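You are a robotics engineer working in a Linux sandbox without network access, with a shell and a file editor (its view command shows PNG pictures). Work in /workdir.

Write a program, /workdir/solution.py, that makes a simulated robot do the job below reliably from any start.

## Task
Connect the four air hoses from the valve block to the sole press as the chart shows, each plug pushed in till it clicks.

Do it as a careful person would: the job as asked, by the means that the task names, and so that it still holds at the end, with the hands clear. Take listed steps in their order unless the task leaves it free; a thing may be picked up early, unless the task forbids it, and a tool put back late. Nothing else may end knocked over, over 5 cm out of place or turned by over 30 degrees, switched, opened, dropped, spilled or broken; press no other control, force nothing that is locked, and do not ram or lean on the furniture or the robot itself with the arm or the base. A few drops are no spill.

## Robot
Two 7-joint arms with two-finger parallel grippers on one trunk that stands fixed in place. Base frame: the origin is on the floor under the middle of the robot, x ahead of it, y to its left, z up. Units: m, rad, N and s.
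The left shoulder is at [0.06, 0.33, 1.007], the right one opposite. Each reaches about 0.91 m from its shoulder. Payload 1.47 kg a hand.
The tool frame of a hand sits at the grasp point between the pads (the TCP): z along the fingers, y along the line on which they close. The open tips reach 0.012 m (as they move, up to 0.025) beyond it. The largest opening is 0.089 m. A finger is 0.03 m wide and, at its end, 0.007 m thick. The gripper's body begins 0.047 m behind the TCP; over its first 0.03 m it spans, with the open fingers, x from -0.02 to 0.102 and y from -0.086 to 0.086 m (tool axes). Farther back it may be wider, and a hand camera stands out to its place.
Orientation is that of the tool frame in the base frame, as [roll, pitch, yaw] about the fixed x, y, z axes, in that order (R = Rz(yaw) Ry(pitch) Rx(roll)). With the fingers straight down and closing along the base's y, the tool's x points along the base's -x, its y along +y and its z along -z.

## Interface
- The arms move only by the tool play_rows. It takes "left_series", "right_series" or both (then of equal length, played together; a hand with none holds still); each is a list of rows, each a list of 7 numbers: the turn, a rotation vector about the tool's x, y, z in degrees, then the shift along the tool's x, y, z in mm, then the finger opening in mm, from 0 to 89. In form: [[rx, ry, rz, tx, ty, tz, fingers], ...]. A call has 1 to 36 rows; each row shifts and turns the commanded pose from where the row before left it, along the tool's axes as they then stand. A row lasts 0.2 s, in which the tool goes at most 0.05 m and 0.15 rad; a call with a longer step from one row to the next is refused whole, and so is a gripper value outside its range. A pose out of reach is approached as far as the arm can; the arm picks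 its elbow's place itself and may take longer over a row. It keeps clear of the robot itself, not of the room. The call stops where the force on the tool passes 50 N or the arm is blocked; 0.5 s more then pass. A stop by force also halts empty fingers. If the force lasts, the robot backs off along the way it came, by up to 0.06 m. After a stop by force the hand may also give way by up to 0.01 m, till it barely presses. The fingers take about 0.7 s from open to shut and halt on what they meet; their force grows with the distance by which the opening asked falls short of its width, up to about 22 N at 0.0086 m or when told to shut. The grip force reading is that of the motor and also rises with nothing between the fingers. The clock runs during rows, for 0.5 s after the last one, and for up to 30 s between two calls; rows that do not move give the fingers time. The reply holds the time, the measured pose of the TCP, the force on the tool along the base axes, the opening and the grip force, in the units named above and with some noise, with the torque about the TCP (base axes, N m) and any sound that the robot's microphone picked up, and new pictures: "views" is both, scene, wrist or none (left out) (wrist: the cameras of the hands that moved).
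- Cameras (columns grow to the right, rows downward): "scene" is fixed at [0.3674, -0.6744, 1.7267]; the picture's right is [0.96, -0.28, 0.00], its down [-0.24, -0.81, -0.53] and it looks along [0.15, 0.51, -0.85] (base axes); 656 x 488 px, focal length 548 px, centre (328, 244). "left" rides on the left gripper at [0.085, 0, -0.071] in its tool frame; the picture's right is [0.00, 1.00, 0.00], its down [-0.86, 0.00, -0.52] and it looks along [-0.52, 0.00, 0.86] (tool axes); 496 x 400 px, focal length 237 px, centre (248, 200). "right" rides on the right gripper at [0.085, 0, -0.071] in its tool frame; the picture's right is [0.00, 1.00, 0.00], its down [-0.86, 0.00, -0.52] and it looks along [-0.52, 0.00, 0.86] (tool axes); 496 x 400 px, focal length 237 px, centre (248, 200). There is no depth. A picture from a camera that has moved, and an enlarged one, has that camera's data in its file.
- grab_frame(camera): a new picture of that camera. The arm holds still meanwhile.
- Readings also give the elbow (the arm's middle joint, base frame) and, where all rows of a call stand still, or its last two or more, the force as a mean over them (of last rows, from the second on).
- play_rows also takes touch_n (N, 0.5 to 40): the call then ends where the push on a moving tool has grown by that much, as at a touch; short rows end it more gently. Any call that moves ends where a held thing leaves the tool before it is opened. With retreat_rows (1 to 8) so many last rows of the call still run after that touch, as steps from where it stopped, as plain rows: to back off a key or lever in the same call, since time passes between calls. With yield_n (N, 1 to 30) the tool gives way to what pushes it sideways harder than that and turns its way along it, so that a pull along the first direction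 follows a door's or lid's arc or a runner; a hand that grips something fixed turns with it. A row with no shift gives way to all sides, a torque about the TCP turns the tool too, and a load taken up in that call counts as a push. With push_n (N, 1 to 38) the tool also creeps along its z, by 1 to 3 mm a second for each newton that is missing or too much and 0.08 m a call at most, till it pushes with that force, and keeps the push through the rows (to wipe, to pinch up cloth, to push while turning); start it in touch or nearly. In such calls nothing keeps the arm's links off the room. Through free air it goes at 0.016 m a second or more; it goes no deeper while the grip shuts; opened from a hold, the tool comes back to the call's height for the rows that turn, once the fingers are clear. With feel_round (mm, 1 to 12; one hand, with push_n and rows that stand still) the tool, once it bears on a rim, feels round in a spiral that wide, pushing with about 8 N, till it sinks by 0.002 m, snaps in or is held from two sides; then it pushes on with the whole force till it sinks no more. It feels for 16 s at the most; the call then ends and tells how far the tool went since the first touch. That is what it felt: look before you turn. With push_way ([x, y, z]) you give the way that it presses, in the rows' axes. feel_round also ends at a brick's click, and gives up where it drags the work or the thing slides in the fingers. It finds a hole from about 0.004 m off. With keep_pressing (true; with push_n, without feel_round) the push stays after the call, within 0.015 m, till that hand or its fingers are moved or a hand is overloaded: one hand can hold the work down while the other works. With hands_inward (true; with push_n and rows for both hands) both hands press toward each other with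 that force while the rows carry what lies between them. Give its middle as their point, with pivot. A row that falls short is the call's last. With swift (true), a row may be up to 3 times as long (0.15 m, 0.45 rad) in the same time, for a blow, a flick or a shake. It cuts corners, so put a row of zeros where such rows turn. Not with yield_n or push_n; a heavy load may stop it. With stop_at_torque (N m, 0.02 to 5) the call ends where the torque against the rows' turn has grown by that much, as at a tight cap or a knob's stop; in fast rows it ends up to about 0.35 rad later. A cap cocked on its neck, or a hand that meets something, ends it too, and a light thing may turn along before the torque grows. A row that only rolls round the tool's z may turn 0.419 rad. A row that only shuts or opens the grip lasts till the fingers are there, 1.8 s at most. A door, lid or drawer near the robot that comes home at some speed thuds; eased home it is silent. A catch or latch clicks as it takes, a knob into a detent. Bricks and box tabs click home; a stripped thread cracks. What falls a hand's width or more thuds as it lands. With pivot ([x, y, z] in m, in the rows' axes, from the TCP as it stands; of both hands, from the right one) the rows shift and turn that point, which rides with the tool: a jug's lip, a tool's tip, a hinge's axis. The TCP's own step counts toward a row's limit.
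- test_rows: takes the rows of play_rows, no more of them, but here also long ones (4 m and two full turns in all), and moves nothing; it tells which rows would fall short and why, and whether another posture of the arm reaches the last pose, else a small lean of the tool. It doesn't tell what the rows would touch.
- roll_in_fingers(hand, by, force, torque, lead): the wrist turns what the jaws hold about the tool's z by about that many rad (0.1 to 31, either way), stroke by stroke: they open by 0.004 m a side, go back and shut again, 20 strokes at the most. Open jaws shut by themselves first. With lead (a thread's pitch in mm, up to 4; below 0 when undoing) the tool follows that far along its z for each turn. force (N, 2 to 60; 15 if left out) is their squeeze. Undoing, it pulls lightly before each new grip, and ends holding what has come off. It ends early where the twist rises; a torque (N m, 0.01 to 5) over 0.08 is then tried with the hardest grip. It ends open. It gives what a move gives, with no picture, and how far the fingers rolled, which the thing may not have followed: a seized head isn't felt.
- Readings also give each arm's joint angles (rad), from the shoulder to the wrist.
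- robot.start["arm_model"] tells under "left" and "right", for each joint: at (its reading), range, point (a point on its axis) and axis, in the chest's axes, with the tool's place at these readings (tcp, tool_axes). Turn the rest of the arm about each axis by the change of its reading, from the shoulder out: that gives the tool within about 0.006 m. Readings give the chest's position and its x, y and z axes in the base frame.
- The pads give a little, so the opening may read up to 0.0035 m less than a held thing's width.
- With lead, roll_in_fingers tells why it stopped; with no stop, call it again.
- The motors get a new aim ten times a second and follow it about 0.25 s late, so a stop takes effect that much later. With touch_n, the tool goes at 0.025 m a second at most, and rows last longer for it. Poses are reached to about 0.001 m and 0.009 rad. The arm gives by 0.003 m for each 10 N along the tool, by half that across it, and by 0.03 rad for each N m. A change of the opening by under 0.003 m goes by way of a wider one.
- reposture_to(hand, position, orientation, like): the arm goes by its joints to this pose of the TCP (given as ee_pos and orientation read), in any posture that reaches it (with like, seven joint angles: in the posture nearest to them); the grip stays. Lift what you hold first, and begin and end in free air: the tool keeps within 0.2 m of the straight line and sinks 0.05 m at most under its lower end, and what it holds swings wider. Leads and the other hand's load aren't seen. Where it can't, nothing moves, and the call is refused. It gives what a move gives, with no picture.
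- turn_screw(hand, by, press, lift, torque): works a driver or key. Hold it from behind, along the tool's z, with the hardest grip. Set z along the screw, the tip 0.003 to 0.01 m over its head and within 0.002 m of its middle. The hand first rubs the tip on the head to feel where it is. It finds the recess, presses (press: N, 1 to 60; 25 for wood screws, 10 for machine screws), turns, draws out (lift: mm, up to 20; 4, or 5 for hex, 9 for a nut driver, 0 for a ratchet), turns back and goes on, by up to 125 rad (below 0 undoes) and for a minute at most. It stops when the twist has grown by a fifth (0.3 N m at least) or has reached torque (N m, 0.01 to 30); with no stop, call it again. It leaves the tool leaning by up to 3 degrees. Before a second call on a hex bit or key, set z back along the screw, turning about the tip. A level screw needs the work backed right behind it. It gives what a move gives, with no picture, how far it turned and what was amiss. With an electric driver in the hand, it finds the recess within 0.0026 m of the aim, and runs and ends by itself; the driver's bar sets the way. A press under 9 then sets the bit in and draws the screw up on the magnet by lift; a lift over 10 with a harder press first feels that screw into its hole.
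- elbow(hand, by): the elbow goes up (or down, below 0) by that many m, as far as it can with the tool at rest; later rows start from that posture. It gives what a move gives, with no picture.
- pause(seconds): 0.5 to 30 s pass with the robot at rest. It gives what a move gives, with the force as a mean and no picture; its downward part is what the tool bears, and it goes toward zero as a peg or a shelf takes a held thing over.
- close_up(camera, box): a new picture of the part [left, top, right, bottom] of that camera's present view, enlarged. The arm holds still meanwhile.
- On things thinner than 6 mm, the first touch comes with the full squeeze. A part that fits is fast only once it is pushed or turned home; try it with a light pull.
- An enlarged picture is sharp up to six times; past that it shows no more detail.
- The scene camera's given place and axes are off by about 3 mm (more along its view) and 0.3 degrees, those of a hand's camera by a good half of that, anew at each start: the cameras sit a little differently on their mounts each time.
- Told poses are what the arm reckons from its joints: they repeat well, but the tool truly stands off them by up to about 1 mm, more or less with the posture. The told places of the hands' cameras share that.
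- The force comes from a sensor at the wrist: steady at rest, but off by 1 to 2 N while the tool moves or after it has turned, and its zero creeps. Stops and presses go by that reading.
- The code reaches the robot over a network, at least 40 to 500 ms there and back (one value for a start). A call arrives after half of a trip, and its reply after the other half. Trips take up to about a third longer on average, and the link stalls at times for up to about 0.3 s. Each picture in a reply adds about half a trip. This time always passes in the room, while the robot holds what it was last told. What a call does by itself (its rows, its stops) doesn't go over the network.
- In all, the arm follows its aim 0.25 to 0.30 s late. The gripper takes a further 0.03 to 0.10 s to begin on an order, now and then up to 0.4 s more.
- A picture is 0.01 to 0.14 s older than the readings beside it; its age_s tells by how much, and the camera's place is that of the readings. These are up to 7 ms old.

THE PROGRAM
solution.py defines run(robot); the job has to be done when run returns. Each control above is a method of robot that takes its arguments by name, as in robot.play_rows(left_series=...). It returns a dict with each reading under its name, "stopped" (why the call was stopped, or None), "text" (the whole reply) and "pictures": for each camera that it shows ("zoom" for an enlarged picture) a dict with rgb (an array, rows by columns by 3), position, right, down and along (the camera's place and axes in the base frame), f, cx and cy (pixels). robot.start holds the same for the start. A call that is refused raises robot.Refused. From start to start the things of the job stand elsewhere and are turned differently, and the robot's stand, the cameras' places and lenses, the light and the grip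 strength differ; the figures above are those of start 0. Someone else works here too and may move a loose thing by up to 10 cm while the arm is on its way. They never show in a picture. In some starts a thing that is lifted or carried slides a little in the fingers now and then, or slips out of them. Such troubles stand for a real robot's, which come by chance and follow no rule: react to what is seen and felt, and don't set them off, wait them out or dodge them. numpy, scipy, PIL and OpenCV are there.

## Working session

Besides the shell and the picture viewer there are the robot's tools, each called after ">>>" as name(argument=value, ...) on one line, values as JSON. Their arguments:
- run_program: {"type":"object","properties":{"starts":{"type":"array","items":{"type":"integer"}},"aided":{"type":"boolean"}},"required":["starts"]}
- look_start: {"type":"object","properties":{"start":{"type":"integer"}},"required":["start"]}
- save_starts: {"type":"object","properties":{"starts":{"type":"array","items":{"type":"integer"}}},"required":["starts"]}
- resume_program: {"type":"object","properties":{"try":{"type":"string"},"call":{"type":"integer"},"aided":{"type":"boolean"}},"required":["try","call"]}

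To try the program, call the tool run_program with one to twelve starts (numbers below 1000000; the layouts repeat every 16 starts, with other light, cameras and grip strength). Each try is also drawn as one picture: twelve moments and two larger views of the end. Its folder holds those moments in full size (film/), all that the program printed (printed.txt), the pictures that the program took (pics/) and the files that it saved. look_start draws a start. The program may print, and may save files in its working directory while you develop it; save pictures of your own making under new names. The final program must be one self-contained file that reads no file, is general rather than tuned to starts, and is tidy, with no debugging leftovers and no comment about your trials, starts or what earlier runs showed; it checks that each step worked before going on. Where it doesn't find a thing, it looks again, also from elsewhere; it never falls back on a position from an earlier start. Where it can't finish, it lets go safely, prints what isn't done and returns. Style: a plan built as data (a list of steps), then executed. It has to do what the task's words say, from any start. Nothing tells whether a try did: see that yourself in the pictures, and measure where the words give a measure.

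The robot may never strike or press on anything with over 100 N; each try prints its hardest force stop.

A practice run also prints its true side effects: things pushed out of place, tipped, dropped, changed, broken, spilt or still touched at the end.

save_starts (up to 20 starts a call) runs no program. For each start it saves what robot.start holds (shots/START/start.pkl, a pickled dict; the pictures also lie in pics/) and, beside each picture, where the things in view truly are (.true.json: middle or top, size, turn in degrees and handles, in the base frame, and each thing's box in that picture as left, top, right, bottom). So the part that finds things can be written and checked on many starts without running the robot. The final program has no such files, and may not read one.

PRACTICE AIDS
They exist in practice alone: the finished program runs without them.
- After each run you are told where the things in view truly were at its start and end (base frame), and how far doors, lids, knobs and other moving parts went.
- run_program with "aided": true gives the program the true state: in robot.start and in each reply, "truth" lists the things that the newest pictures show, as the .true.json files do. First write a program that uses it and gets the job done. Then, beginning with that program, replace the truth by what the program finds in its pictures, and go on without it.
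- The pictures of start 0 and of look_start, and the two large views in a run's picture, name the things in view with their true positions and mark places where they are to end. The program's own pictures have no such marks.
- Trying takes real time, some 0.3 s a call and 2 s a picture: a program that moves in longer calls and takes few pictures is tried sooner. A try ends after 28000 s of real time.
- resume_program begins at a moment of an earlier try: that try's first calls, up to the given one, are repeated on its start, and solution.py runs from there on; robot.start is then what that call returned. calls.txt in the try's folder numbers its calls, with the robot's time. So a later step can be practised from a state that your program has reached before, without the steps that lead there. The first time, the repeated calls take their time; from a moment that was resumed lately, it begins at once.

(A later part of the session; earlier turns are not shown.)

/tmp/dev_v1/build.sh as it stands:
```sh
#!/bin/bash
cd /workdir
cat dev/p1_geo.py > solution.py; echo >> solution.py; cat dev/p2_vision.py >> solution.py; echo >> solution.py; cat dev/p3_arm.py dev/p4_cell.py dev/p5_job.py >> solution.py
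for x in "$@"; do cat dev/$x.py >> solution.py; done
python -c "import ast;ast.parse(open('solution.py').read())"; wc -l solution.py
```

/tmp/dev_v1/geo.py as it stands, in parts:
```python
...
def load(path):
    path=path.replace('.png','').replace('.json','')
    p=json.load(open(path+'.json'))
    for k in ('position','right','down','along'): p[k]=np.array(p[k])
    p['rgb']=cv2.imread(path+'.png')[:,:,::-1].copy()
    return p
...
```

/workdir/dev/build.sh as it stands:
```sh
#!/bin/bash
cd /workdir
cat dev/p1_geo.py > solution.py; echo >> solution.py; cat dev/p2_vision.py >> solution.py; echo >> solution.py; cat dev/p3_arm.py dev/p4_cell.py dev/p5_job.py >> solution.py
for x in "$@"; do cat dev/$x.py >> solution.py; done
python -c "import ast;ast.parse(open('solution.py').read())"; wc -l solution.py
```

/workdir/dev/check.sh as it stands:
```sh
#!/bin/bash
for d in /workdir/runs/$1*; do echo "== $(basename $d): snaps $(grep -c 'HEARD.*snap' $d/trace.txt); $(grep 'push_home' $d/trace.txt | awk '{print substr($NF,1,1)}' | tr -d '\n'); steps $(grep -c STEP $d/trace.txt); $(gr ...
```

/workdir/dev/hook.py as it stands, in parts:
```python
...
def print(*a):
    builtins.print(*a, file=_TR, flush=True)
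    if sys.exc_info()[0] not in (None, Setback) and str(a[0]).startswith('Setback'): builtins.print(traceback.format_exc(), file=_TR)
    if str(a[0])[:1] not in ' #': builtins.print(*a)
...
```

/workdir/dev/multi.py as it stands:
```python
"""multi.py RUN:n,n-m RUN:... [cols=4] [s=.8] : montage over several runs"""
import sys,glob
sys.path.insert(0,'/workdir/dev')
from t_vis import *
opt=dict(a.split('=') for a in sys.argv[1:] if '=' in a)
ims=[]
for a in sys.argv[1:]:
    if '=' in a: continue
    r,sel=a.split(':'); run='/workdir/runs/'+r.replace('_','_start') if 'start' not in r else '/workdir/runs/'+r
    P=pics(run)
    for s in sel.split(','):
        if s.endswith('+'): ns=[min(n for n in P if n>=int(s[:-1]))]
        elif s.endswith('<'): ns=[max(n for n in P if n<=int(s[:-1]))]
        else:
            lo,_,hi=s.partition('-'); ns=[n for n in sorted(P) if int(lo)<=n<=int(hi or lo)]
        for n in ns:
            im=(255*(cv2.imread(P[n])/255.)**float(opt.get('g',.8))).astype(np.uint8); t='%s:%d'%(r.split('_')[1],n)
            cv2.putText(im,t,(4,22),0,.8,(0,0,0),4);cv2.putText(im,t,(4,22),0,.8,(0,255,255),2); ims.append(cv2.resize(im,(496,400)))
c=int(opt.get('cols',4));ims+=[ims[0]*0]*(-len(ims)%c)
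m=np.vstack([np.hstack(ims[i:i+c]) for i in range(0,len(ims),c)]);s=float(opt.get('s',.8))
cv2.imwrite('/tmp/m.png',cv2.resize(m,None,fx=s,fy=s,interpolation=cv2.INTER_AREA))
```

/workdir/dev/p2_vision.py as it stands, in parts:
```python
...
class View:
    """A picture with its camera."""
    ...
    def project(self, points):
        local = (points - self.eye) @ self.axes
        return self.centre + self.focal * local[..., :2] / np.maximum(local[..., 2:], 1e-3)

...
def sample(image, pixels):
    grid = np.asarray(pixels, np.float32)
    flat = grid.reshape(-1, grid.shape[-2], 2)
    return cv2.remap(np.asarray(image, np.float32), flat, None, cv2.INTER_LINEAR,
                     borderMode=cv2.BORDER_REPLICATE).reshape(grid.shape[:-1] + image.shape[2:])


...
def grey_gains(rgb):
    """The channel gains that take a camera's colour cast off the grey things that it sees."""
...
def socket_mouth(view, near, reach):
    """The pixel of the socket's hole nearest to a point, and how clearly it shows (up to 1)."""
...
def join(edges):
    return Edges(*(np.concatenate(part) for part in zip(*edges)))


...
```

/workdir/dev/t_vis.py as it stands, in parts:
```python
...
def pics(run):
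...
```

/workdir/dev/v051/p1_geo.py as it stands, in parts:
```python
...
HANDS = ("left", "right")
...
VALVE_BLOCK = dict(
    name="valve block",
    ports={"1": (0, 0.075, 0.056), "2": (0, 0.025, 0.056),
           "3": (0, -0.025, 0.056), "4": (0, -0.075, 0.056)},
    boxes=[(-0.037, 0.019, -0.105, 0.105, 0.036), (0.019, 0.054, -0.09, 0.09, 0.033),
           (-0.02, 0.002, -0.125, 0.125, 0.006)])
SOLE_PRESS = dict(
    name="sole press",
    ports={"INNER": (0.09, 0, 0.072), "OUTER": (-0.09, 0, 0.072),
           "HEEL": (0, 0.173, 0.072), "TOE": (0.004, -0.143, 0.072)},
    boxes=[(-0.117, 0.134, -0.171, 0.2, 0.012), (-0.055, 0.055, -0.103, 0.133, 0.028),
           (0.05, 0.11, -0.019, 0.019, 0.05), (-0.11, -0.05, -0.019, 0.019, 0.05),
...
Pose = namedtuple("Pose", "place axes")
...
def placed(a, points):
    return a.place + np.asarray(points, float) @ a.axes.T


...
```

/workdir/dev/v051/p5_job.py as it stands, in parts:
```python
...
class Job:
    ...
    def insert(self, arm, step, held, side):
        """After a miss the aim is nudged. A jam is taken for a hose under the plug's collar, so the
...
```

```bash
cd /workdir; awk '/returns/,/press_again/' runs/051_start94/trace.txt runs/051_start83/trace.txt runs/051_start82/trace.txt | cut -c1-150
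```

```text
  #643 t=1209 returns -> [R(left c0.6 l45 s170), R(right c0.7 l45 s170), R(left c0.7 l45 s180), R(right c0.7 l45 s180)]
   #648 grip left 0 [0.5838 0.0426 0.8227] w 0.0141 27.9 q [ 0.5   0.44 -0.02  2.04 -2.    0.22 -0.92]
      aim-pose [-0.7  1.  -0.9] pos [0.5838 0.0426 0.8227] F [0.32 1.74 0.13] w 0.0141 27.8
      aim-pose [-0.6  1.2 -3.7] pos [0.5837 0.0424 0.8225] F [-2.09  2.39  4.98] w 0.0141 27.7
      aim-pose [-2.   1.8 -5.8] pos [0.5837 0.0423 0.8224] F [-0.99  2.23  6.82] w 0.0141 28.2
      aim-pose [-2.7  1.9 -6.8] pos [0.5835 0.0427 0.8212] F [-0.72  1.87  8.72] w 0.0141 27.9
      aim-pose [-3.6  2.3 -7.9] pos [0.5835 0.0426 0.8201] F [0.59 2.27 8.57] w 0.0141 27.6
      aim-pose [-4.   2.7 -9.7] pos [0.5834 0.0427 0.8197] F [ 0.63  2.1  10.79] w 0.0141 28.2
      aim-pose [ -4.4   3.1 -11.8] pos [0.5834 0.0427 0.8196] F [-0.85  3.07 13.93] w 0.0141 27.8
      aim-pose [-2.6  2.2 -2.5] pos [0.5837 0.0427 0.82  ] F [ 3.09 -0.23  1.42] w 0.0141 27.8
      aim-pose [-1.6  1.6 -1.6] pos [0.5838 0.0426 0.82  ] F [1.4  1.75 2.31] w 0.0141 28.3
  #657 t=1240 push -> False
  #657 t=1240 press_again [yellow, 4, OUTER] -> None
  #1152 t=2150 returns -> [R(left c0.1 l45 s180), R(right c0.1 l45 s180), R(left c0.2 l45 s180), R(left c0.4 l45 s170)]
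   #1158 grip left 0 [0.5833 0.0888 0.8258] w 0.0141 27.6 q [ 0.49  0.37 -0.05  2.13 -1.86  0.31 -0.93]
      aim-pose [-0.3  0.7  0.1] pos [0.5833 0.0888 0.8258] F [0.06 0.2  0.51] w 0.0141 28.1
      aim-pose [-0.3  0.7 -2.7] pos [0.5833 0.0888 0.8256] F [-2.24  1.33  5.27] w 0.0141 28.6
      aim-pose [-1.2  1.6 -4. ] pos [0.5829 0.0885 0.8247] F [-0.79  0.97  6.27] w 0.0141 27.2
      aim-pose [-2.3  1.8 -5.6] pos [0.5831 0.0889 0.8241] F [-0.77  0.19  8.69] w 0.0141 28.2
      aim-pose [-2.5  1.9 -6.9] pos [0.5825 0.089  0.8232] F [-0.75  0.96 10.3 ] w 0.0141 28.4
      aim-pose [-3.3  2.2 -8.9] pos [0.5825 0.0892 0.823 ] F [-0.45  0.74 12.43] w 0.0141 27.4
      aim-pose [ -3.8   2.6 -10.2] pos [0.5823 0.0893 0.8221] F [-0.3   0.5  14.84] w 0.0141 27.7
      aim-pose [-1.8  1.6 -0.6] pos [0.5828 0.0892 0.8225] F [ 2.81 -0.62  0.99] w 0.0141 28.3
      aim-pose [-0.9  1.3 -0.3] pos [0.5828 0.0892 0.8225] F [ 2.76 -0.48  0.98] w 0.0141 27.8
      aim-pose [-0.2  1.  -0.3] pos [0.583  0.0892 0.8229] F [ 0.72 -0.14  0.66] w 0.0141 28.3
  #1168 t=2183 push -> False
  #1168 t=2183 press_again [blue, 3, TOE] -> None
  #1199 t=2232 returns -> [R(left c0.1 l45 s180), R(right c0.1 l45 s180), R(left c0.2 l45 s180), R(left c0.4 l45 s170)]
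   #1205 grip left 0 [0.5844 0.0886 0.8251] w 0.0141 28.3 q [ 0.48  0.38 -0.04  2.13 -1.87  0.32 -0.93]
      aim-pose [ 0.4  1.  -0.3] pos [0.5844 0.0886 0.8251] F [0.6  1.75 0.9 ] w 0.0141 27.9
      aim-pose [ 0.6  1.  -3.2] pos [0.5842 0.0886 0.825 ] F [-0.2   2.98  5.04] w 0.0141 28.6
      aim-pose [-0.1  1.6 -5.3] pos [0.5841 0.0887 0.8249] F [-1.13  2.85  8.94] w 0.0141 28.2
      aim-pose [-1.   2.2 -7.3] pos [0.5839 0.0887 0.8247] F [-1.37  2.52 11.39] w 0.0141 27.3
      aim-pose [-2.1  2.3 -6.6] pos [0.5837 0.0891 0.8218] F [1.84 1.25 9.13] w 0.0141 28.2
      aim-pose [-2.1  2.5 -7.9] pos [0.5836 0.089  0.8209] F [ 1.33  1.53 10.36] w 0.0141 27.8
      aim-pose [ -2.3   2.7 -10. ] pos [0.5835 0.089  0.8208] F [ 0.03  2.28 13.33] w 0.0141 28.3
      aim-pose [ -2.9   3.  -12.1] pos [0.5834 0.0891 0.8207] F [ 0.15  2.   15.74] w 0.0141 27.9
      aim-pose [-0.8  1.8 -2.1] pos [0.5839 0.0891 0.8211] F [2.31 1.3  2.82] w 0.0141 27.9
      aim-pose [ 0.   1.6 -0.8] pos [0.5839 0.0891 0.8211] F [2.95 1.09 1.17] w 0.0141 27.7
  #1215 t=2266 push -> False
  #1215 t=2266 press_again [blue, 3, TOE] -> None
  #610 t=1304 returns -> [R(left c0.7 l45 s180), R(right c0.8 l45 s180), R(left c1.5 l45 s160), R(left c1.6 l45 s190)]
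   #615 grip left 0 [0.6346 0.2395 0.8246] w 0.0156 27.6 q [-0.13  0.42  0.23  2.06 -2.31  0.17 -0.83]
      aim-pose [-0.2  1.2  0.3] pos [0.6346 0.2395 0.8246] F [0.47 0.23 0.2 ] w 0.0156 27.8
      aim-pose [-0.1  1.1 -2.6] pos [0.6345 0.2396 0.8245] F [-1.83  0.64  5.09] w 0.0156 27.9
      aim-pose [-1.4  1.3 -4.7] pos [0.6344 0.2397 0.8244] F [-0.66  0.65  6.87] w 0.0156 28.3
      aim-pose [-2.   1.5 -6.5] pos [0.6341 0.2397 0.824 ] F [-0.43  0.82  8.87] w 0.0156 28.2
      aim-pose [-2.8  1.7 -6.4] pos [0.634  0.2398 0.8217] F [ 0.25 -0.03  8.93] w 0.0156 27.9
      aim-pose [-3.4  1.6 -7.9] pos [0.6339 0.2399 0.821 ] F [ 0.73  0.08 10.38] w 0.0156 28.4
      aim-pose [ -3.8   1.7 -10. ] pos [0.6338 0.2399 0.8209] F [-0.5   0.44 13.  ] w 0.0156 27.4
      aim-pose [-1.9  1.3 -1.4] pos [0.6341 0.2399 0.8212] F [3.61 0.25 1.5 ] w 0.0156 27.9
      aim-pose [-0.7  1.3 -0.6] pos [0.6341 0.2399 0.8213] F [ 3.05 -0.17  0.8 ] w 0.0156 27.7
      aim-pose [ 0.1  1.1 -0.2] pos [0.6342 0.2399 0.8213] F [0.36 0.31 2.4 ] w 0.0156 28.5
  #625 t=1342 push -> False
  #625 t=1342 press_again [yellow, 4, OUTER] -> None
  #629 t=1358 returns -> [R(right c0.1 l45 s190), R(left c0.1 l45 s190), R(left c0.1 l45 s200), R(right c0.1 l45 s180)]
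   #635 grip right 0 [ 0.5994 -0.0447  0.836 ] w 0.0156 23.9 q [ 0.51  0.44 -0.07  2.   -1.88  0.18 -1.04]
      aim-pose [-0.3 -0.9 -0.8] pos [ 0.5994 -0.0447  0.836 ] F [-0.89  1.83  2.55] w 0.0156 23.6
      aim-pose [-0.2 -0.9 -3.7] pos [ 0.5993 -0.0447  0.8359] F [-3.11  0.46  6.94] w 0.0156 23.6
      aim-pose [-1.4 -1.6 -5.8] pos [ 0.5992 -0.0448  0.8358] F [-0.71  1.62  8.18] w 0.0156 23.8
      aim-pose [-1.7 -1.9 -7.9] pos [ 0.5991 -0.0448  0.8357] F [-2.07  1.08 11.17] w 0.0156 23.5
      aim-pose [-2.6 -2.4 -9.9] pos [ 0.599  -0.0449  0.8355] F [-2.24  1.08 14.34] w 0.0156 23.2
      aim-pose [ -3.8  -2.9 -11.8] pos [ 0.5992 -0.0449  0.8352] F [-1.96  1.37 16.6 ] w 0.0156 23.9
      aim-pose [-1.6 -1.8 -2.4] pos [ 0.5992 -0.0448  0.8356] F [1.72 2.96 4.05] w 0.0156 23.3
      aim-pose [-0.7 -1.3 -1.4] pos [ 0.5993 -0.0448  0.8357] F [0.58 2.38 3.25] w 0.0156 23.4
  #643 t=1394 push -> False
  #643 t=1394 press_again [yellow, OUTER, 4] -> None
  #561 t=1109 returns -> [R(right c0.1 l45 s190), R(left c0.1 l45 s190), R(left c0.1 l45 s200), R(right c0.1 l45 s180)]
   #567 grip right 0 [ 0.4999 -0.093   0.8397] w 0.0141 27.6 q [ 0.3   0.15  0.18  2.39 -2.16  0.28 -0.77]
      aim-pose [ 1.2 -0.3 -1. ] pos [ 0.4999 -0.093   0.8397] F [-0.3   0.77  0.15] w 0.0141 28.0
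      aim-pose [ 1.4 -0.3 -3.9] pos [ 0.4997 -0.093   0.8396] F [-2.63 -0.71  5.66] w 0.0141 27.8
      aim-pose [-0.  -1.  -5.2] pos [ 0.4998 -0.0931  0.8387] F [-2.79 -0.39  8.63] w 0.0141 27.6
      aim-pose [-1.1 -1.6 -5.9] pos [ 0.4995 -0.0931  0.8372] F [-1.18  0.55  8.66] w 0.0141 28.2
      aim-pose [-1.8 -1.8 -7. ] pos [ 0.4993 -0.0933  0.8361] F [-0.3   0.97  9.9 ] w 0.0141 27.7
      aim-pose [-2.1 -2.  -9.1] pos [ 0.4991 -0.0933  0.836 ] F [-0.26  1.23 12.69] w 0.0141 27.5
      aim-pose [-0.4 -0.7 -0.7] pos [ 0.4996 -0.0933  0.8364] F [1.74 1.88 0.05] w 0.0141 27.9
  #574 t=1141 push -> False
  #574 t=1141 press_again [yellow, OUTER, 4] -> None
```

```bash
cd /workdir; bash dev/build.sh hook
```

```text
1818 solution.py
```

>>> run_program(starts=[96,85,71,72,73,75,126,98,99,108,93,186])

```text
start 96: the program ran to its end; ended at 839 s after 457 calls; force stops 0; side effects: none; picture: runs/052_start96/film.png
truly, at the start (base frame, m): green air hose middle [0.513, 0.108, 0.743]; green hose plug middle [0.475, 0.364, 0.747], turned -6.0 degrees; green hose plug middle [0.55, -0.151, 0.747], turned -8.0 degrees; red air hose middle [0.566, 0.103, 0.743]; red hose plug middle [0.566, 0.3, 0.747], turned -139.0 degrees; red hose plug middle [0.565, -0.095, 0.747], turned -127.0 degrees; blue air hose middle [0.48, 0.001, 0.743]; blue hose plug middle [0.534, 0.293, 0.747], turned 176.0 degrees; blue hose plug middle [0.456, -0.293, 0.747], turned 148.0 degrees; yellow air hose middle [0.523, -0.271, 0.743]; yellow hose plug middle [0.506, -0.064, 0.747], turned -132.0 degrees; yellow hose plug middle [0.539, -0.479, 0.747], turned -146.0 degrees
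truly, at the end (base frame, m): green air hose middle [0.735, 0.027, 0.868]; green hose plug middle [0.654, 0.24, 0.81], turned -40.0 degrees; green hose plug middle [0.801, -0.19, 0.827], turned -161.0 degrees; red air hose middle [0.695, 0.077, 0.837]; red hose plug middle [0.654, 0.19, 0.81], turned -60.0 degrees; red hose plug middle [0.711, -0.017, 0.827], turned -148.0 degrees; blue air hose middle [0.72, -0.094, 0.845]; blue hose plug middle [0.654, 0.14, 0.81], turned -60.0 degrees; blue hose plug middle [0.714, -0.333, 0.826], turned -149.0 degrees; yellow air hose middle [0.679, -0.053, 0.872]; yellow hose plug middle [0.654, 0.09, 0.81], turned -81.0 degrees; yellow hose plug middle [0.62, -0.19, 0.826], turned -119.0 degrees
All four hoses are connected.
calls 456 clock 838.9 real 811

start 85: the program ran to its end; ended at 759 s after 387 calls; force stops 0; side effects: none; picture: runs/052_start85/film.png
truly, at the start (base frame, m): green air hose middle [0.349, 0.234, 0.743]; green hose plug middle [0.372, 0.501, 0.747], turned -8.0 degrees; green hose plug middle [0.327, -0.033, 0.747], turned -3.0 degrees; red air hose middle [0.453, 0.248, 0.743]; red hose plug middle [0.463, 0.446, 0.747], turned -146.0 degrees; red hose plug middle [0.445, 0.051, 0.747], turned -123.0 degrees; blue air hose middle [0.399, 0.152, 0.743]; blue hose plug middle [0.414, 0.45, 0.747], turned 167.0 degrees; blue hose plug middle [0.383, -0.145, 0.747], turned 168.0 degrees; yellow air hose middle [0.465, 0.001, 0.743]; yellow hose plug middle [0.487, 0.208, 0.747], turned -143.0 degrees; yellow hose plug middle [0.442, -0.205, 0.747], turned -156.0 degrees
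truly, at the end (base frame, m): green air hose middle [0.632, 0.175, 0.873]; green hose plug middle [0.554, 0.389, 0.81], turned -50.0 degrees; green hose plug middle [0.7, -0.04, 0.826], turned -160.0 degrees; red air hose middle [0.63, 0.243, 0.872]; red hose plug middle [0.554, 0.34, 0.81], turned -40.0 degrees; red hose plug middle [0.61, 0.133, 0.826], turned 169.0 degrees; blue air hose middle [0.545, 0.041, 0.839]; blue hose plug middle [0.554, 0.29, 0.81], turned -40.0 degrees; blue hose plug middle [0.614, -0.183, 0.826], turned -130.0 degrees; yellow air hose middle [0.51, 0.093, 0.885]; yellow hose plug middle [0.554, 0.239, 0.811], turned -68.0 degrees; yellow hose plug middle [0.52, -0.04, 0.827], turned -109.0 degrees
All four hoses are connected.
calls 386 clock 759.3 real 688

start 71: the program ran to its end; ended at 969 s after 515 calls; force stops 0; side effects: none; picture: runs/052_start71/film.png
truly, at the start (base frame, m): green air hose middle [0.492, 0.117, 0.744]; green hose plug middle [0.543, 0.377, 0.747], turned 148.0 degrees; green hose plug middle [0.385, -0.127, 0.747], turned -42.0 degrees; red air hose middle [0.485, 0.102, 0.743]; red hose plug middle [0.518, 0.297, 0.747], turned -152.0 degrees; red hose plug middle [0.453, -0.093, 0.747], turned -136.0 degrees; blue air hose middle [0.435, -0.064, 0.743]; blue hose plug middle [0.445, 0.234, 0.747], turned 167.0 degrees; blue hose plug middle [0.426, -0.362, 0.747], turned 157.0 degrees; yellow air hose middle [0.47, -0.291, 0.744]; yellow hose plug middle [0.342, -0.133, 0.747], turned 0.0 degrees; yellow hose plug middle [0.532, -0.484, 0.747], turned -170.0 degrees
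truly, at the end (base frame, m): green air hose middle [0.662, 0.072, 0.857]; green hose plug middle [0.604, 0.289, 0.81], turned -38.0 degrees; green hose plug middle [0.749, -0.14, 0.827], turned 141.0 degrees; red air hose middle [0.593, 0.123, 0.868]; red hose plug middle [0.604, 0.24, 0.81], turned -19.0 degrees; red hose plug middle [0.66, 0.032, 0.826], turned -100.0 degrees; blue air hose middle [0.594, -0.058, 0.839]; blue hose plug middle [0.604, 0.19, 0.81], turned -59.0 degrees; blue hose plug middle [0.663, -0.282, 0.827], turned -138.0 degrees; yellow air hose middle [0.578, 0.003, 0.866]; yellow hose plug middle [0.604, 0.14, 0.81], turned 100.0 degrees; yellow hose plug middle [0.57, -0.14, 0.826], turned -90.0 degrees
All four hoses are connected.
calls 510 clock 968.6 real 859

start 72: the program ran to its end; ended at 621 s after 373 calls; force stops 0; side effects: none; picture: runs/052_start72/film.png
truly, at the start (base frame, m): green air hose middle [0.449, -0.019, 0.743]; green hose plug middle [0.435, 0.248, 0.747], turned 0.0 degrees; green hose plug middle [0.465, -0.287, 0.747], turned 5.0 degrees; red air hose middle [0.559, 0.12, 0.743]; red hose plug middle [0.559, 0.317, 0.747], turned -143.0 degrees; red hose plug middle [0.561, -0.078, 0.747], turned -120.0 degrees; blue air hose middle [0.485, -0.142, 0.743]; blue hose plug middle [0.483, 0.156, 0.747], turned 171.0 degrees; blue hose plug middle [0.487, -0.44, 0.747], turned 171.0 degrees; yellow air hose middle [0.531, -0.22, 0.743]; yellow hose plug middle [0.538, -0.013, 0.747], turned -139.0 degrees; yellow hose plug middle [0.523, -0.428, 0.747], turned -152.0 degrees
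truly, at the end (base frame, m): green air hose middle [0.732, 0.026, 0.879]; green hose plug middle [0.654, 0.239, 0.81], turned -50.0 degrees; green hose plug middle [0.8, -0.19, 0.826], turned -160.0 degrees; red air hose middle [0.728, 0.096, 0.877]; red hose plug middle [0.654, 0.19, 0.81], turned -73.0 degrees; red hose plug middle [0.71, -0.017, 0.826], turned -150.0 degrees; blue air hose middle [0.641, -0.106, 0.836]; blue hose plug middle [0.654, 0.139, 0.811], turned 49.0 degrees; blue hose plug middle [0.714, -0.332, 0.827], turned -138.0 degrees; yellow air hose middle [0.607, -0.05, 0.877]; yellow hose plug middle [0.654, 0.09, 0.81], turned -93.0 degrees; yellow hose plug middle [0.621, -0.19, 0.827], turned -119.0 degrees
All four hoses are connected.
calls 372 clock 621.3 real 651

start 73: the program ran to its end; ended at 643 s after 374 calls; force stops 0; side effects: none; picture: runs/052_start73/film.png
truly, at the start (base frame, m): green air hose middle [0.42, 0.153, 0.743]; green hose plug middle [0.44, 0.415, 0.747], turned -4.0 degrees; green hose plug middle [0.382, -0.105, 0.747], turned 19.0 degrees; red air hose middle [0.502, 0.153, 0.743]; red hose plug middle [0.499, 0.35, 0.747], turned -142.0 degrees; red hose plug middle [0.507, -0.045, 0.747], turned -119.0 degrees; blue air hose middle [0.414, -0.13, 0.743]; blue hose plug middle [0.398, 0.162, 0.747], turned -126.0 degrees; blue hose plug middle [0.42, -0.426, 0.747], turned -159.0 degrees; yellow air hose middle [0.512, -0.22, 0.743]; yellow hose plug middle [0.465, -0.017, 0.747], turned -124.0 degrees; yellow hose plug middle [0.558, -0.422, 0.747], turned -137.0 degrees
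truly, at the end (base frame, m): green air hose middle [0.68, 0.077, 0.883]; green hose plug middle [0.604, 0.29, 0.81], turned -50.0 degrees; green hose plug middle [0.75, -0.14, 0.826], turned -159.0 degrees; red air hose middle [0.674, 0.14, 0.889]; red hose plug middle [0.604, 0.24, 0.81], turned -50.0 degrees; red hose plug middle [0.66, 0.033, 0.826], turned 169.0 degrees; blue air hose middle [0.589, -0.059, 0.855]; blue hose plug middle [0.604, 0.189, 0.811], turned 48.0 degrees; blue hose plug middle [0.663, -0.283, 0.828], turned -128.0 degrees; yellow air hose middle [0.603, 0.002, 0.898]; yellow hose plug middle [0.604, 0.14, 0.81], turned -81.0 degrees; yellow hose plug middle [0.57, -0.14, 0.826], turned -121.0 degrees
All four hoses are connected.
calls 369 clock 642.7 real 642

start 75: the program ran to its end; ended at 907 s after 420 calls; force stops 0; side effects: none; picture: runs/052_start75/film.png
truly, at the start (base frame, m): green air hose middle [0.564, 0.076, 0.743]; green hose plug middle [0.576, 0.343, 0.747], turned -6.0 degrees; green hose plug middle [0.553, -0.192, 0.747], turned -1.0 degrees; red air hose middle [0.535, 0.198, 0.743]; red hose plug middle [0.526, 0.396, 0.747], turned -140.0 degrees; red hose plug middle [0.546, 0.001, 0.747], turned -121.0 degrees; blue air hose middle [0.476, -0.07, 0.743]; blue hose plug middle [0.497, 0.227, 0.747], turned 167.0 degrees; blue hose plug middle [0.455, -0.367, 0.747], turned 167.0 degrees; yellow air hose middle [0.534, -0.193, 0.743]; yellow hose plug middle [0.507, 0.013, 0.747], turned -130.0 degrees; yellow hose plug middle [0.56, -0.399, 0.747], turned -145.0 degrees
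truly, at the end (base frame, m): green air hose middle [0.732, 0.129, 0.865]; green hose plug middle [0.654, 0.34, 0.81], turned 79.0 degrees; green hose plug middle [0.799, -0.089, 0.827], turned -158.0 degrees; red air hose middle [0.67, 0.174, 0.855]; red hose plug middle [0.654, 0.29, 0.81], turned -50.0 degrees; red hose plug middle [0.71, 0.083, 0.827], turned -150.0 degrees; blue air hose middle [0.645, -0.008, 0.838]; blue hose plug middle [0.654, 0.239, 0.811], turned 9.0 degrees; blue hose plug middle [0.714, -0.233, 0.826], turned -130.0 degrees; yellow air hose middle [0.675, 0.048, 0.864]; yellow hose plug middle [0.654, 0.19, 0.81], turned -70.0 degrees; yellow hose plug middle [0.62, -0.09, 0.826], turned -111.0 degrees
All four hoses are connected.
calls 416 clock 907.3 real 840

start 126: the program ran to its end; ended at 1140 s after 527 calls; force stops 1, the hardest at 50 N; side effects: none; picture: runs/052_start126/film.png
truly, at the start (base frame, m): green air hose middle [0.471, 0.012, 0.743]; green hose plug middle [0.473, 0.277, 0.747], turned 91.0 degrees; green hose plug middle [0.402, -0.237, 0.747], turned -29.0 degrees; red air hose middle [0.516, 0.066, 0.743]; red hose plug middle [0.526, 0.262, 0.747], turned -129.0 degrees; red hose plug middle [0.497, -0.131, 0.748], turned -103.0 degrees; blue air hose middle [0.504, -0.192, 0.744]; blue hose plug middle [0.491, 0.103, 0.748], turned -93.0 degrees; blue hose plug middle [0.528, -0.489, 0.747], turned -171.0 degrees; yellow air hose middle [0.5, -0.185, 0.745]; yellow hose plug middle [0.523, 0.019, 0.747], turned -4.0 degrees; yellow hose plug middle [0.498, -0.39, 0.747], turned -143.0 degrees
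truly, at the end (base frame, m): green air hose middle [0.668, -0.025, 0.879]; green hose plug middle [0.604, 0.19, 0.81], turned -72.0 degrees; green hose plug middle [0.749, -0.239, 0.827], turned -159.0 degrees; red air hose middle [0.623, 0.032, 0.862]; red hose plug middle [0.604, 0.14, 0.812], turned -69.0 degrees; red hose plug middle [0.66, -0.067, 0.826], turned 171.0 degrees; blue air hose middle [0.595, -0.16, 0.827]; blue hose plug middle [0.604, 0.089, 0.811], turned -14.0 degrees; blue hose plug middle [0.663, -0.382, 0.827], turned -136.0 degrees; yellow air hose middle [0.555, -0.108, 0.863]; yellow hose plug middle [0.604, 0.039, 0.811], turned -22.0 degrees; yellow hose plug middle [0.569, -0.24, 0.828], turned -120.0 degrees
Setback: the fingers have no good hold of the red plug.
Setback: the red plug doesn't lie as it was seen.
Setback: the red plug doesn't lie as it was seen.
Setback: the red plug doesn't lie as it was seen.
All four hoses are connected.
calls 525 clock 1139.4 real 1114

start 98: the program ran to its end; ended at 777 s after 438 calls; force stops 0; side effects: none; picture: runs/052_start98/film.png
truly, at the start (base frame, m): green air hose middle [0.374, 0.172, 0.744]; green hose plug middle [0.416, 0.435, 0.747], turned -149.0 degrees; green hose plug middle [0.33, -0.09, 0.747], turned 24.0 degrees; red air hose middle [0.466, 0.222, 0.743]; red hose plug middle [0.464, 0.42, 0.747], turned -142.0 degrees; red hose plug middle [0.469, 0.025, 0.747], turned -120.0 degrees; blue air hose middle [0.379, -0.053, 0.743]; blue hose plug middle [0.407, 0.241, 0.748], turned -105.0 degrees; blue hose plug middle [0.371, -0.351, 0.747], turned -170.0 degrees; yellow air hose middle [0.414, -0.218, 0.743]; yellow hose plug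 middle [0.403, -0.011, 0.747], turned -134.0 degrees; yellow hose plug middle [0.424, -0.426, 0.747], turned -147.0 degrees
truly, at the end (base frame, m): green air hose middle [0.609, 0.12, 0.861]; green hose plug middle [0.554, 0.339, 0.81], turned -32.0 degrees; green hose plug middle [0.7, -0.09, 0.826], turned 140.0 degrees; red air hose middle [0.542, 0.173, 0.86]; red hose plug middle [0.554, 0.29, 0.81], turned -40.0 degrees; red hose plug middle [0.61, 0.083, 0.826], turned -131.0 degrees; blue air hose middle [0.545, -0.009, 0.839]; blue hose plug middle [0.554, 0.239, 0.81], turned -50.0 degrees; blue hose plug middle [0.614, -0.233, 0.826], turned -139.0 degrees; yellow air hose middle [0.515, 0.046, 0.838]; yellow hose plug middle [0.554, 0.19, 0.81], turned -80.0 degrees; yellow hose plug middle [0.52, -0.09, 0.826], turned -110.0 degrees
Setback: the right fingers shut on nothing.
All four hoses are connected.
calls 436 clock 776.9 real 756

start 99: the program ran to its end; ended at 63 s after 41 calls; force stops 0; side effects: none; picture: runs/052_start99/film.png
truly, at the start (base frame, m): green air hose middle [0.5, 0.262, 0.747]; green hose plug middle [0.458, 0.513, 0.747], turned 1.0 degrees; green hose plug middle [0.411, 0.11, 0.747], turned 83.0 degrees; red air hose middle [0.567, 0.292, 0.743]; red hose plug middle [0.566, 0.49, 0.747], turned -147.0 degrees; red hose plug middle [0.567, 0.094, 0.747], turned -146.0 degrees; blue air hose middle [0.479, 0.117, 0.743]; blue hose plug middle [0.509, 0.412, 0.748], turned -102.0 degrees; blue hose plug middle [0.455, -0.18, 0.747], turned 175.0 degrees; yellow air hose middle [0.574, 0.025, 0.743]; yellow hose plug middle [0.579, 0.233, 0.747], turned -148.0 degrees; yellow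 hose plug middle [0.569, -0.183, 0.747], turned -157.0 degrees
truly, at the end (base frame, m): green air hose middle [0.5, 0.262, 0.747]; green hose plug middle [0.458, 0.513, 0.747], turned 1.0 degrees; green hose plug middle [0.411, 0.11, 0.747], turned 83.0 degrees; red air hose middle [0.567, 0.292, 0.743]; red hose plug middle [0.566, 0.49, 0.747], turned -147.0 degrees; red hose plug middle [0.567, 0.094, 0.747], turned -146.0 degrees; blue air hose middle [0.479, 0.117, 0.743]; blue hose plug middle [0.509, 0.412, 0.748], turned -102.0 degrees; blue hose plug middle [0.455, -0.18, 0.747], turned 175.0 degrees; yellow air hose middle [0.574, 0.025, 0.743]; yellow hose plug middle [0.579, 0.233, 0.747], turned -148.0 degrees; yellow hose plug middle [0.569, -0.183, 0.747], turned -157.0 degrees
No hose is connected: the sole press isn't to be seen.
calls 41 clock 62.2 real 68

start 108: the program ran to its end; ended at 785 s after 442 calls; force stops 0; side effects: none; picture: runs/052_start108/film.png
truly, at the start (base frame, m): green air hose middle [0.441, 0.008, 0.744]; green hose plug middle [0.469, 0.272, 0.747], turned -41.0 degrees; green hose plug middle [0.358, -0.242, 0.747], turned -92.0 degrees; red air hose middle [0.546, 0.305, 0.743]; red hose plug middle [0.578, 0.5, 0.747], turned -152.0 degrees; red hose plug middle [0.515, 0.109, 0.747], turned -130.0 degrees; blue air hose middle [0.424, -0.047, 0.743]; blue hose plug middle [0.438, 0.249, 0.747], turned 178.0 degrees; blue hose plug middle [0.412, -0.341, 0.747], turned 161.0 degrees; yellow air hose middle [0.476, -0.118, 0.743]; yellow hose plug middle [0.474, 0.089, 0.747], turned -136.0 degrees; yellow hose plug middle [0.477, -0.326, 0.747], turned -150.0 degrees
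truly, at the end (base frame, m): green air hose middle [0.65, 0.117, 0.865]; green hose plug middle [0.603, 0.34, 0.811], turned -161.0 degrees; green hose plug middle [0.75, -0.089, 0.826], turned 20.0 degrees; red air hose middle [0.612, 0.18, 0.852]; red hose plug middle [0.604, 0.291, 0.811], turned -41.0 degrees; red hose plug middle [0.66, 0.082, 0.826], turned -129.0 degrees; blue air hose middle [0.598, -0.006, 0.835]; blue hose plug middle [0.604, 0.239, 0.811], turned 4.0 degrees; blue hose plug middle [0.664, -0.232, 0.827], turned -138.0 degrees; yellow air hose middle [0.622, 0.047, 0.873]; yellow hose plug middle [0.604, 0.19, 0.811], turned -60.0 degrees; yellow hose plug middle [0.57, -0.09, 0.826], turned -119.0 degrees
All four hoses are connected.
calls 439 clock 785.0 real 799

start 93: the program ran to its end; ended at 905 s after 500 calls; force stops 0; side effects: none; picture: runs/052_start93/film.png
truly, at the start (base frame, m): green air hose middle [0.49, 0.058, 0.744]; green hose plug middle [0.47, 0.323, 0.747], turned -27.0 degrees; green hose plug middle [0.508, -0.207, 0.747], turned 125.0 degrees; red air hose middle [0.485, 0.326, 0.743]; red hose plug middle [0.457, 0.522, 0.747], turned -135.0 degrees; red hose plug middle [0.514, 0.13, 0.747], turned -124.0 degrees; blue air hose middle [0.441, 0.085, 0.743]; blue hose plug middle [0.434, 0.383, 0.747], turned 174.0 degrees; blue hose plug middle [0.447, -0.213, 0.747], turned 175.0 degrees; yellow air hose middle [0.521, -0.153, 0.743]; yellow hose plug middle [0.46, 0.042, 0.747], turned -126.0 degrees; yellow hose plug middle [0.552, -0.358, 0.747], turned -146.0 degrees
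truly, at the end (base frame, m): green air hose middle [0.657, 0.168, 0.861]; green hose plug middle [0.604, 0.389, 0.81], turned -100.0 degrees; green hose plug middle [0.75, -0.04, 0.826], turned -99.0 degrees; red air hose middle [0.612, 0.22, 0.846]; red hose plug middle [0.604, 0.34, 0.81], turned -41.0 degrees; red hose plug middle [0.66, 0.133, 0.826], turned -130.0 degrees; blue air hose middle [0.648, 0.049, 0.841]; blue hose plug middle [0.604, 0.29, 0.81], turned -40.0 degrees; blue hose plug middle [0.664, -0.183, 0.826], turned -131.0 degrees; yellow air hose middle [0.59, 0.088, 0.836]; yellow hose plug middle [0.605, 0.24, 0.811], turned -123.0 degrees; yellow hose plug middle [0.57, -0.04, 0.827], turned -112.0 degrees
Setback: the left fingers shut on nothing.
All four hoses are connected.
calls 498 clock 904.7 real 959

start 186: the program ran to its end; ended at 872 s after 491 calls; force stops 0; side effects: none; picture: runs/052_start186/film.png
truly, at the start (base frame, m): green air hose middle [0.511, -0.036, 0.744]; green hose plug middle [0.488, 0.231, 0.747], turned 97.0 degrees; green hose plug middle [0.553, -0.299, 0.747], turned 27.0 degrees; red air hose middle [0.584, 0.066, 0.743]; red hose plug middle [0.601, 0.263, 0.747], turned -148.0 degrees; red hose plug middle [0.569, -0.131, 0.747], turned -125.0 degrees; blue air hose middle [0.531, -0.254, 0.745]; blue hose plug middle [0.47, 0.036, 0.747], turned 178.0 degrees; blue hose plug middle [0.586, -0.546, 0.747], turned 37.0 degrees; yellow air hose middle [0.53, -0.254, 0.749]; yellow hose plug middle [0.526, -0.048, 0.747], turned 179.0 degrees; yellow hose plug middle [0.557, -0.46, 0.747], turned 7.0 degrees
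truly, at the end (base frame, m): green air hose middle [0.708, -0.029, 0.866]; green hose plug middle [0.654, 0.189, 0.81], turned -38.0 degrees; green hose plug middle [0.799, -0.239, 0.827], turned 141.0 degrees; red air hose middle [0.641, 0.02, 0.873]; red hose plug middle [0.654, 0.14, 0.81], turned -70.0 degrees; red hose plug middle [0.71, -0.068, 0.827], turned -99.0 degrees; blue air hose middle [0.663, -0.147, 0.856]; blue hose plug middle [0.655, 0.089, 0.811], turned -131.0 degrees; blue hose plug middle [0.713, -0.382, 0.828], turned 21.0 degrees; yellow air hose middle [0.646, -0.112, 0.833]; yellow hose plug middle [0.654, 0.039, 0.81], turned 89.0 degrees; yellow hose plug middle [0.62, -0.24, 0.826], turned 19.0 degrees
All four hoses are connected.
calls 491 clock 872.2 real 933
```

```bash
cd /workdir; bash dev/check.sh 052; cat runs/052_start99/trace.txt | cut -c1-200; python -c "
import sys; sys.path.insert(0,'dev')
from t_vis import *
print(list(pics('052_start99')))"; N=$(python -c "
import sys; sys.path.insert(0,'dev')
from t_vis import *
print(','.join(map(str,pics('052_start99'))))"); python dev/multi.py 052_99:$N cols=4 s=.7
```

```text
== 052_start108: snaps 8; hhhhhhhh; steps 12; 
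== 052_start126: snaps 8; hhhhhhhh; steps 18; 
== 052_start186: snaps 8; jmhhhhhhhh; steps 12; 
== 052_start71: snaps 8; hhhhhhhh; steps 13; 
== 052_start72: snaps 8; hhhhhhhh; steps 9; 
== 052_start73: snaps 8; hhhhhhhh; steps 8; 
== 052_start75: snaps 8; hhhhhhhh; steps 12; 
== 052_start85: snaps 8; hhhhhhhh; steps 10; 
== 052_start93: snaps 8; hhhhhjhhh; steps 14; 
== 052_start96: snaps 8; hhhhhjhhh; steps 10; 
== 052_start98: snaps 8; hhhhhhhh; steps 14; 
== 052_start99: snaps 0; ; steps 0; 
  #4 t=8 mount_offset -> [-0.0009 -0.0007 -0.0025]
  #8 t=14 mount_offset -> [-0.0002 -0.0007  0.0005]
  #18 t=23 find_fixture -> P([0.653  0.3147 0.74  ] z=[0. 0. 1.])
No hose is connected: the sole press isn't to be seen.
calls 41 clock 62.2 real 68
[4, 6, 8, 10, 12, 14, 16, 18, 21, 23, 25, 28, 31, 33, 35, 38, 41]
```

View /tmp/m.png

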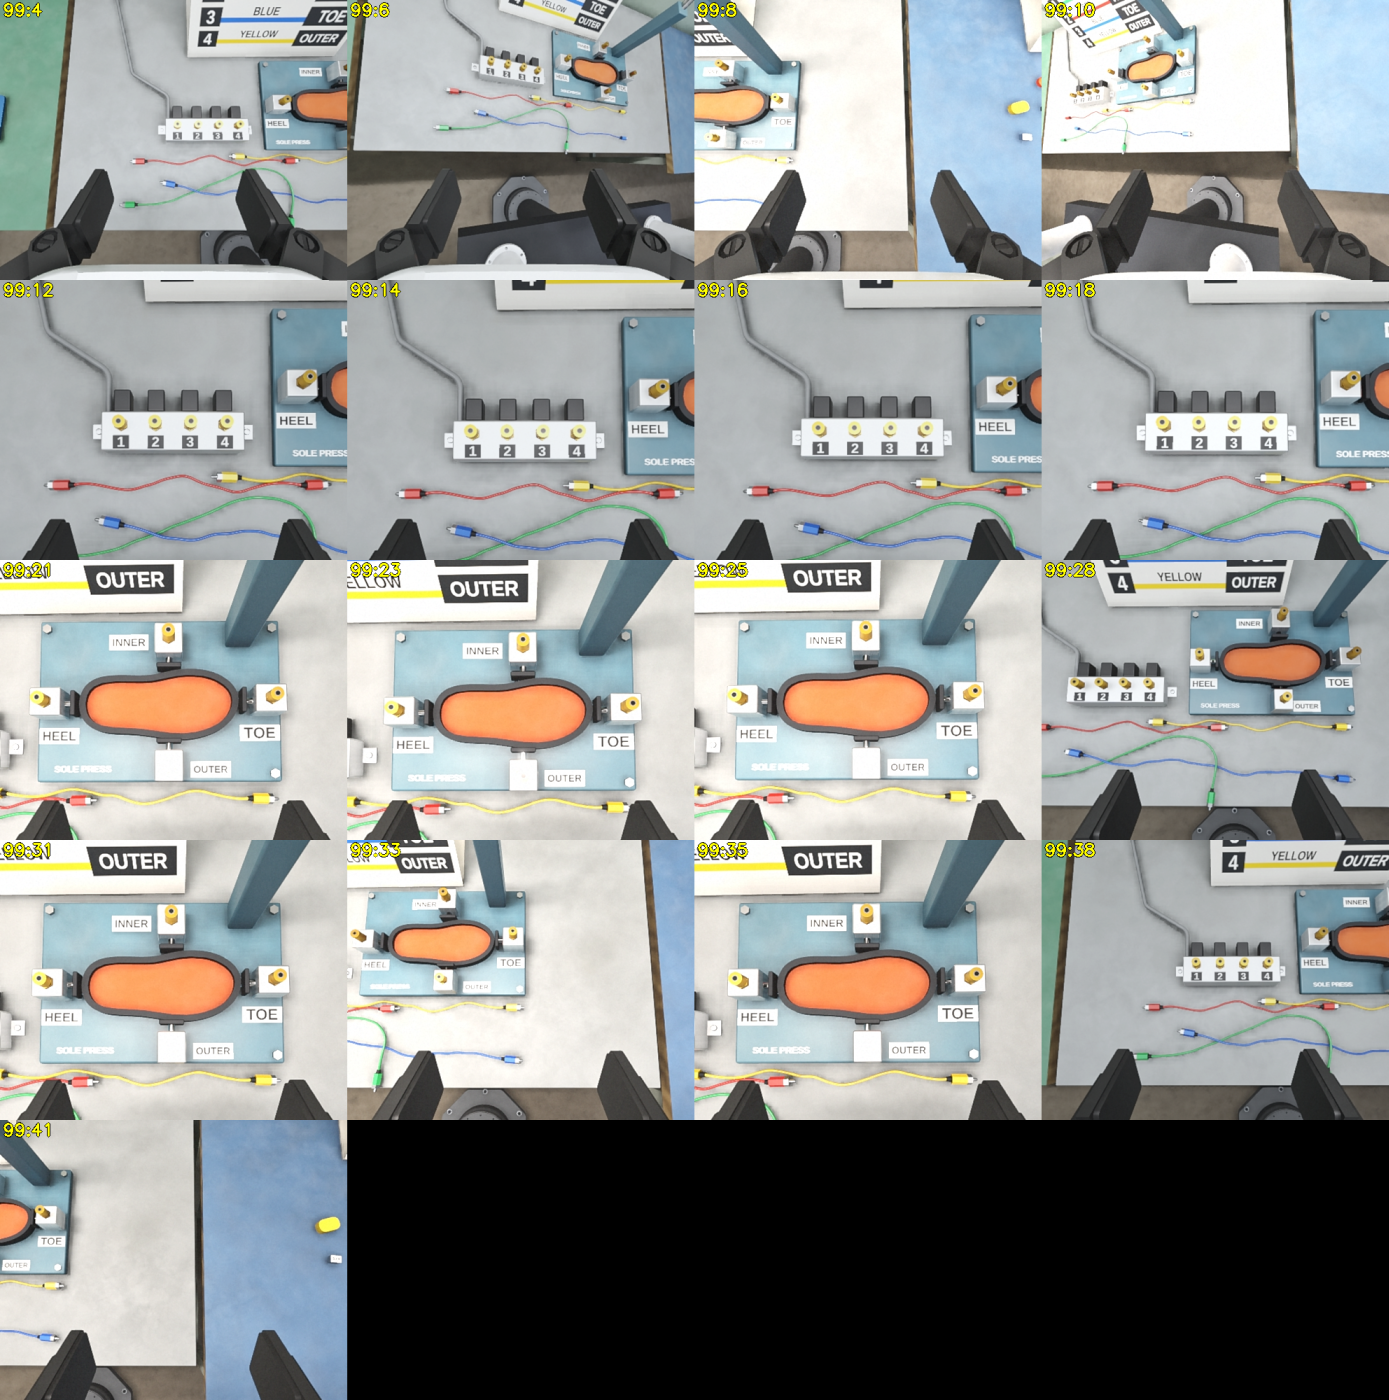

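```bash
cd /workdir; cat > dev/t_glare.py <<'EOF'
import sys; sys.path.insert(0,'dev')
from t_vis import *
P=pics('052_start99'); R='runs/052_start99/pics/'
g={h:grey_gains(load(R+'000_'+h)['rgb']) for h in HANDS}; print(g)
ims=[]
for n,h,F,pl in [(12,'left',VALVE_BLOCK,(.654,.315,.74)),(18,'left',VALVE_BLOCK,(.654,.315,.74)),(21,'right',SOLE_PRESS,(.71,-.04,.74)),(23,'right',SOLE_PRESS,(.71,-.04,.74))]:
    v=View(load(P[n][:-4]),g[h]); r=Pose(np.array(pl),np.eye(3)); row=[]
    for p in placed(r,list(F['ports'].values())):
        px,s=socket_mouth(v,p,.018); print(n,(px-v.project(p)).round(1),round(float(s),2), sample(v.hsv,v.project(p+[[.006,0,0],[0,.006,0],[0,-.006,0]])[None]).round(2).tolist())
        c=v.project(p).astype(int); im=cv2.copyMakeBorder(v.rgb,30,30,30,30,0)[c[1]:c[1]+60,c[0]:c[0]+60]
        row.append(cv2.resize(np.clip(im[:,:,::-1],0,255).astype(np.uint8),None,fx=4,fy=4,interpolation=cv2.INTER_CUBIC))
    ims.append(np.hstack(row))
cv2.imwrite('/tmp/m.png',np.vstack(ims))
EOF
python dev/t_glare.py | cut -c1-200
```

```text
{'left': array([1.0254, 0.9949, 0.9816]), 'right': array([0.9921, 0.9749, 1.0395])}
12 [1.5 2.1] 0.73 [[[47.47999954223633, 0.4000000059604645, 230.8800048828125], [48.290000915527344, 0.4699999988079071, 229.85000610351562], [48.869998931884766, 0.5299999713897705, 229.4900054931640
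12 [1.6 2.6] 0.46 [[[51.209999084472656, 0.33000001311302185, 235.7899932861328], [52.34000015258789, 0.41999998688697815, 234.77000427246094], [52.7599983215332, 0.44999998807907104, 234.529998779296
12 [-0.5  5.7] 0.16 [[[52.91999816894531, 0.27000001072883606, 236.92999267578125], [54.15999984741211, 0.3700000047683716, 236.5399932861328], [54.189998626708984, 0.4000000059604645, 235.71000671386
12 [0.5 2.6] 0.29 [[[50.970001220703125, 0.28999999165534973, 238.00999450683594], [53.439998626708984, 0.4399999976158142, 235.92999267578125], [53.279998779296875, 0.44999998807907104, 235.179992675
18 [1.5 2.1] 0.73 [[[47.86000061035156, 0.4399999976158142, 245.77000427246094], [48.29999923706055, 0.46000000834465027, 246.82000732421875], [48.22999954223633, 0.5, 243.41000366210938]]]
18 [1.6 2.1] 0.43 [[[51.22999954223633, 0.38999998569488525, 250.44000244140625], [53.08000183105469, 0.4099999964237213, 250.85000610351562], [52.40999984741211, 0.41999998688697815, 248.330001831054
18 [-1.   5.7] 0.2 [[[53.02000045776367, 0.3400000035762787, 251.05999755859375], [53.97999954223633, 0.3799999952316284, 253.24000549316406], [54.56999969482422, 0.3799999952316284, 250.4299926757812
18 [1.1 2.6] 0.33 [[[51.689998626708984, 0.3499999940395355, 252.38999938964844], [53.709999084472656, 0.4399999976158142, 253.69000244140625], [52.90999984741211, 0.44999998807907104, 251.47000122070
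21 [0.  2.6] 0.75 [[[40.18000030517578, 0.44999998807907104, 225.67999267578125], [43.36000061035156, 0.6800000071525574, 247.3300018310547], [44.060001373291016, 0.6600000262260437, 248.4700012207031
21 [30.6 30.5] 0.0 [[[256.3699951171875, 0.05999999865889549, 264.9200134277344], [256.05999755859375, 0.05999999865889549, 264.57000732421875], [256.44000244140625, 0.05999999865889549, 264.760009765
21 [5.3 6.5] 0.19 [[[54.68000030517578, 0.20999999344348907, 250.61000061035156], [58.22999954223633, 0.550000011920929, 250.97000122070312], [58.18000030517578, 0.6000000238418579, 251.9600067138672]
21 [0.  2.2] 0.74 [[[38.90999984741211, 0.4300000071525574, 243.42999267578125], [43.470001220703125, 0.7300000190734863, 252.13999938964844], [40.18000030517578, 0.6899999976158142, 246.6399993896484
23 [0.  2.1] 0.73 [[[45.0, 0.5199999809265137, 240.67999267578125], [46.79999923706055, 0.6700000166893005, 249.52000427246094], [46.61000061035156, 0.6899999976158142, 248.10000610351562]]]
23 [30.6 30.6] 0.0 [[[256.2699890136719, 0.05999999865889549, 264.8999938964844], [256.79998779296875, 0.05999999865889549, 263.9100036621094], [257.8900146484375, 0.05999999865889549, 264.33999633789
23 [5.9 4.8] 0.24 [[[53.86000061035156, 0.23999999463558197, 251.05999755859375], [58.5099983215332, 0.49000000953674316, 248.64999389648438], [57.810001373291016, 0.5400000214576721, 252.580001831054
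23 [0.6 2.2] 0.73 [[[42.369998931884766, 0.4699999988079071, 245.3800048828125], [47.04999923706055, 0.7200000286102295, 252.13999938964844], [43.41999816894531, 0.6499999761581421, 247.75999450683594
```

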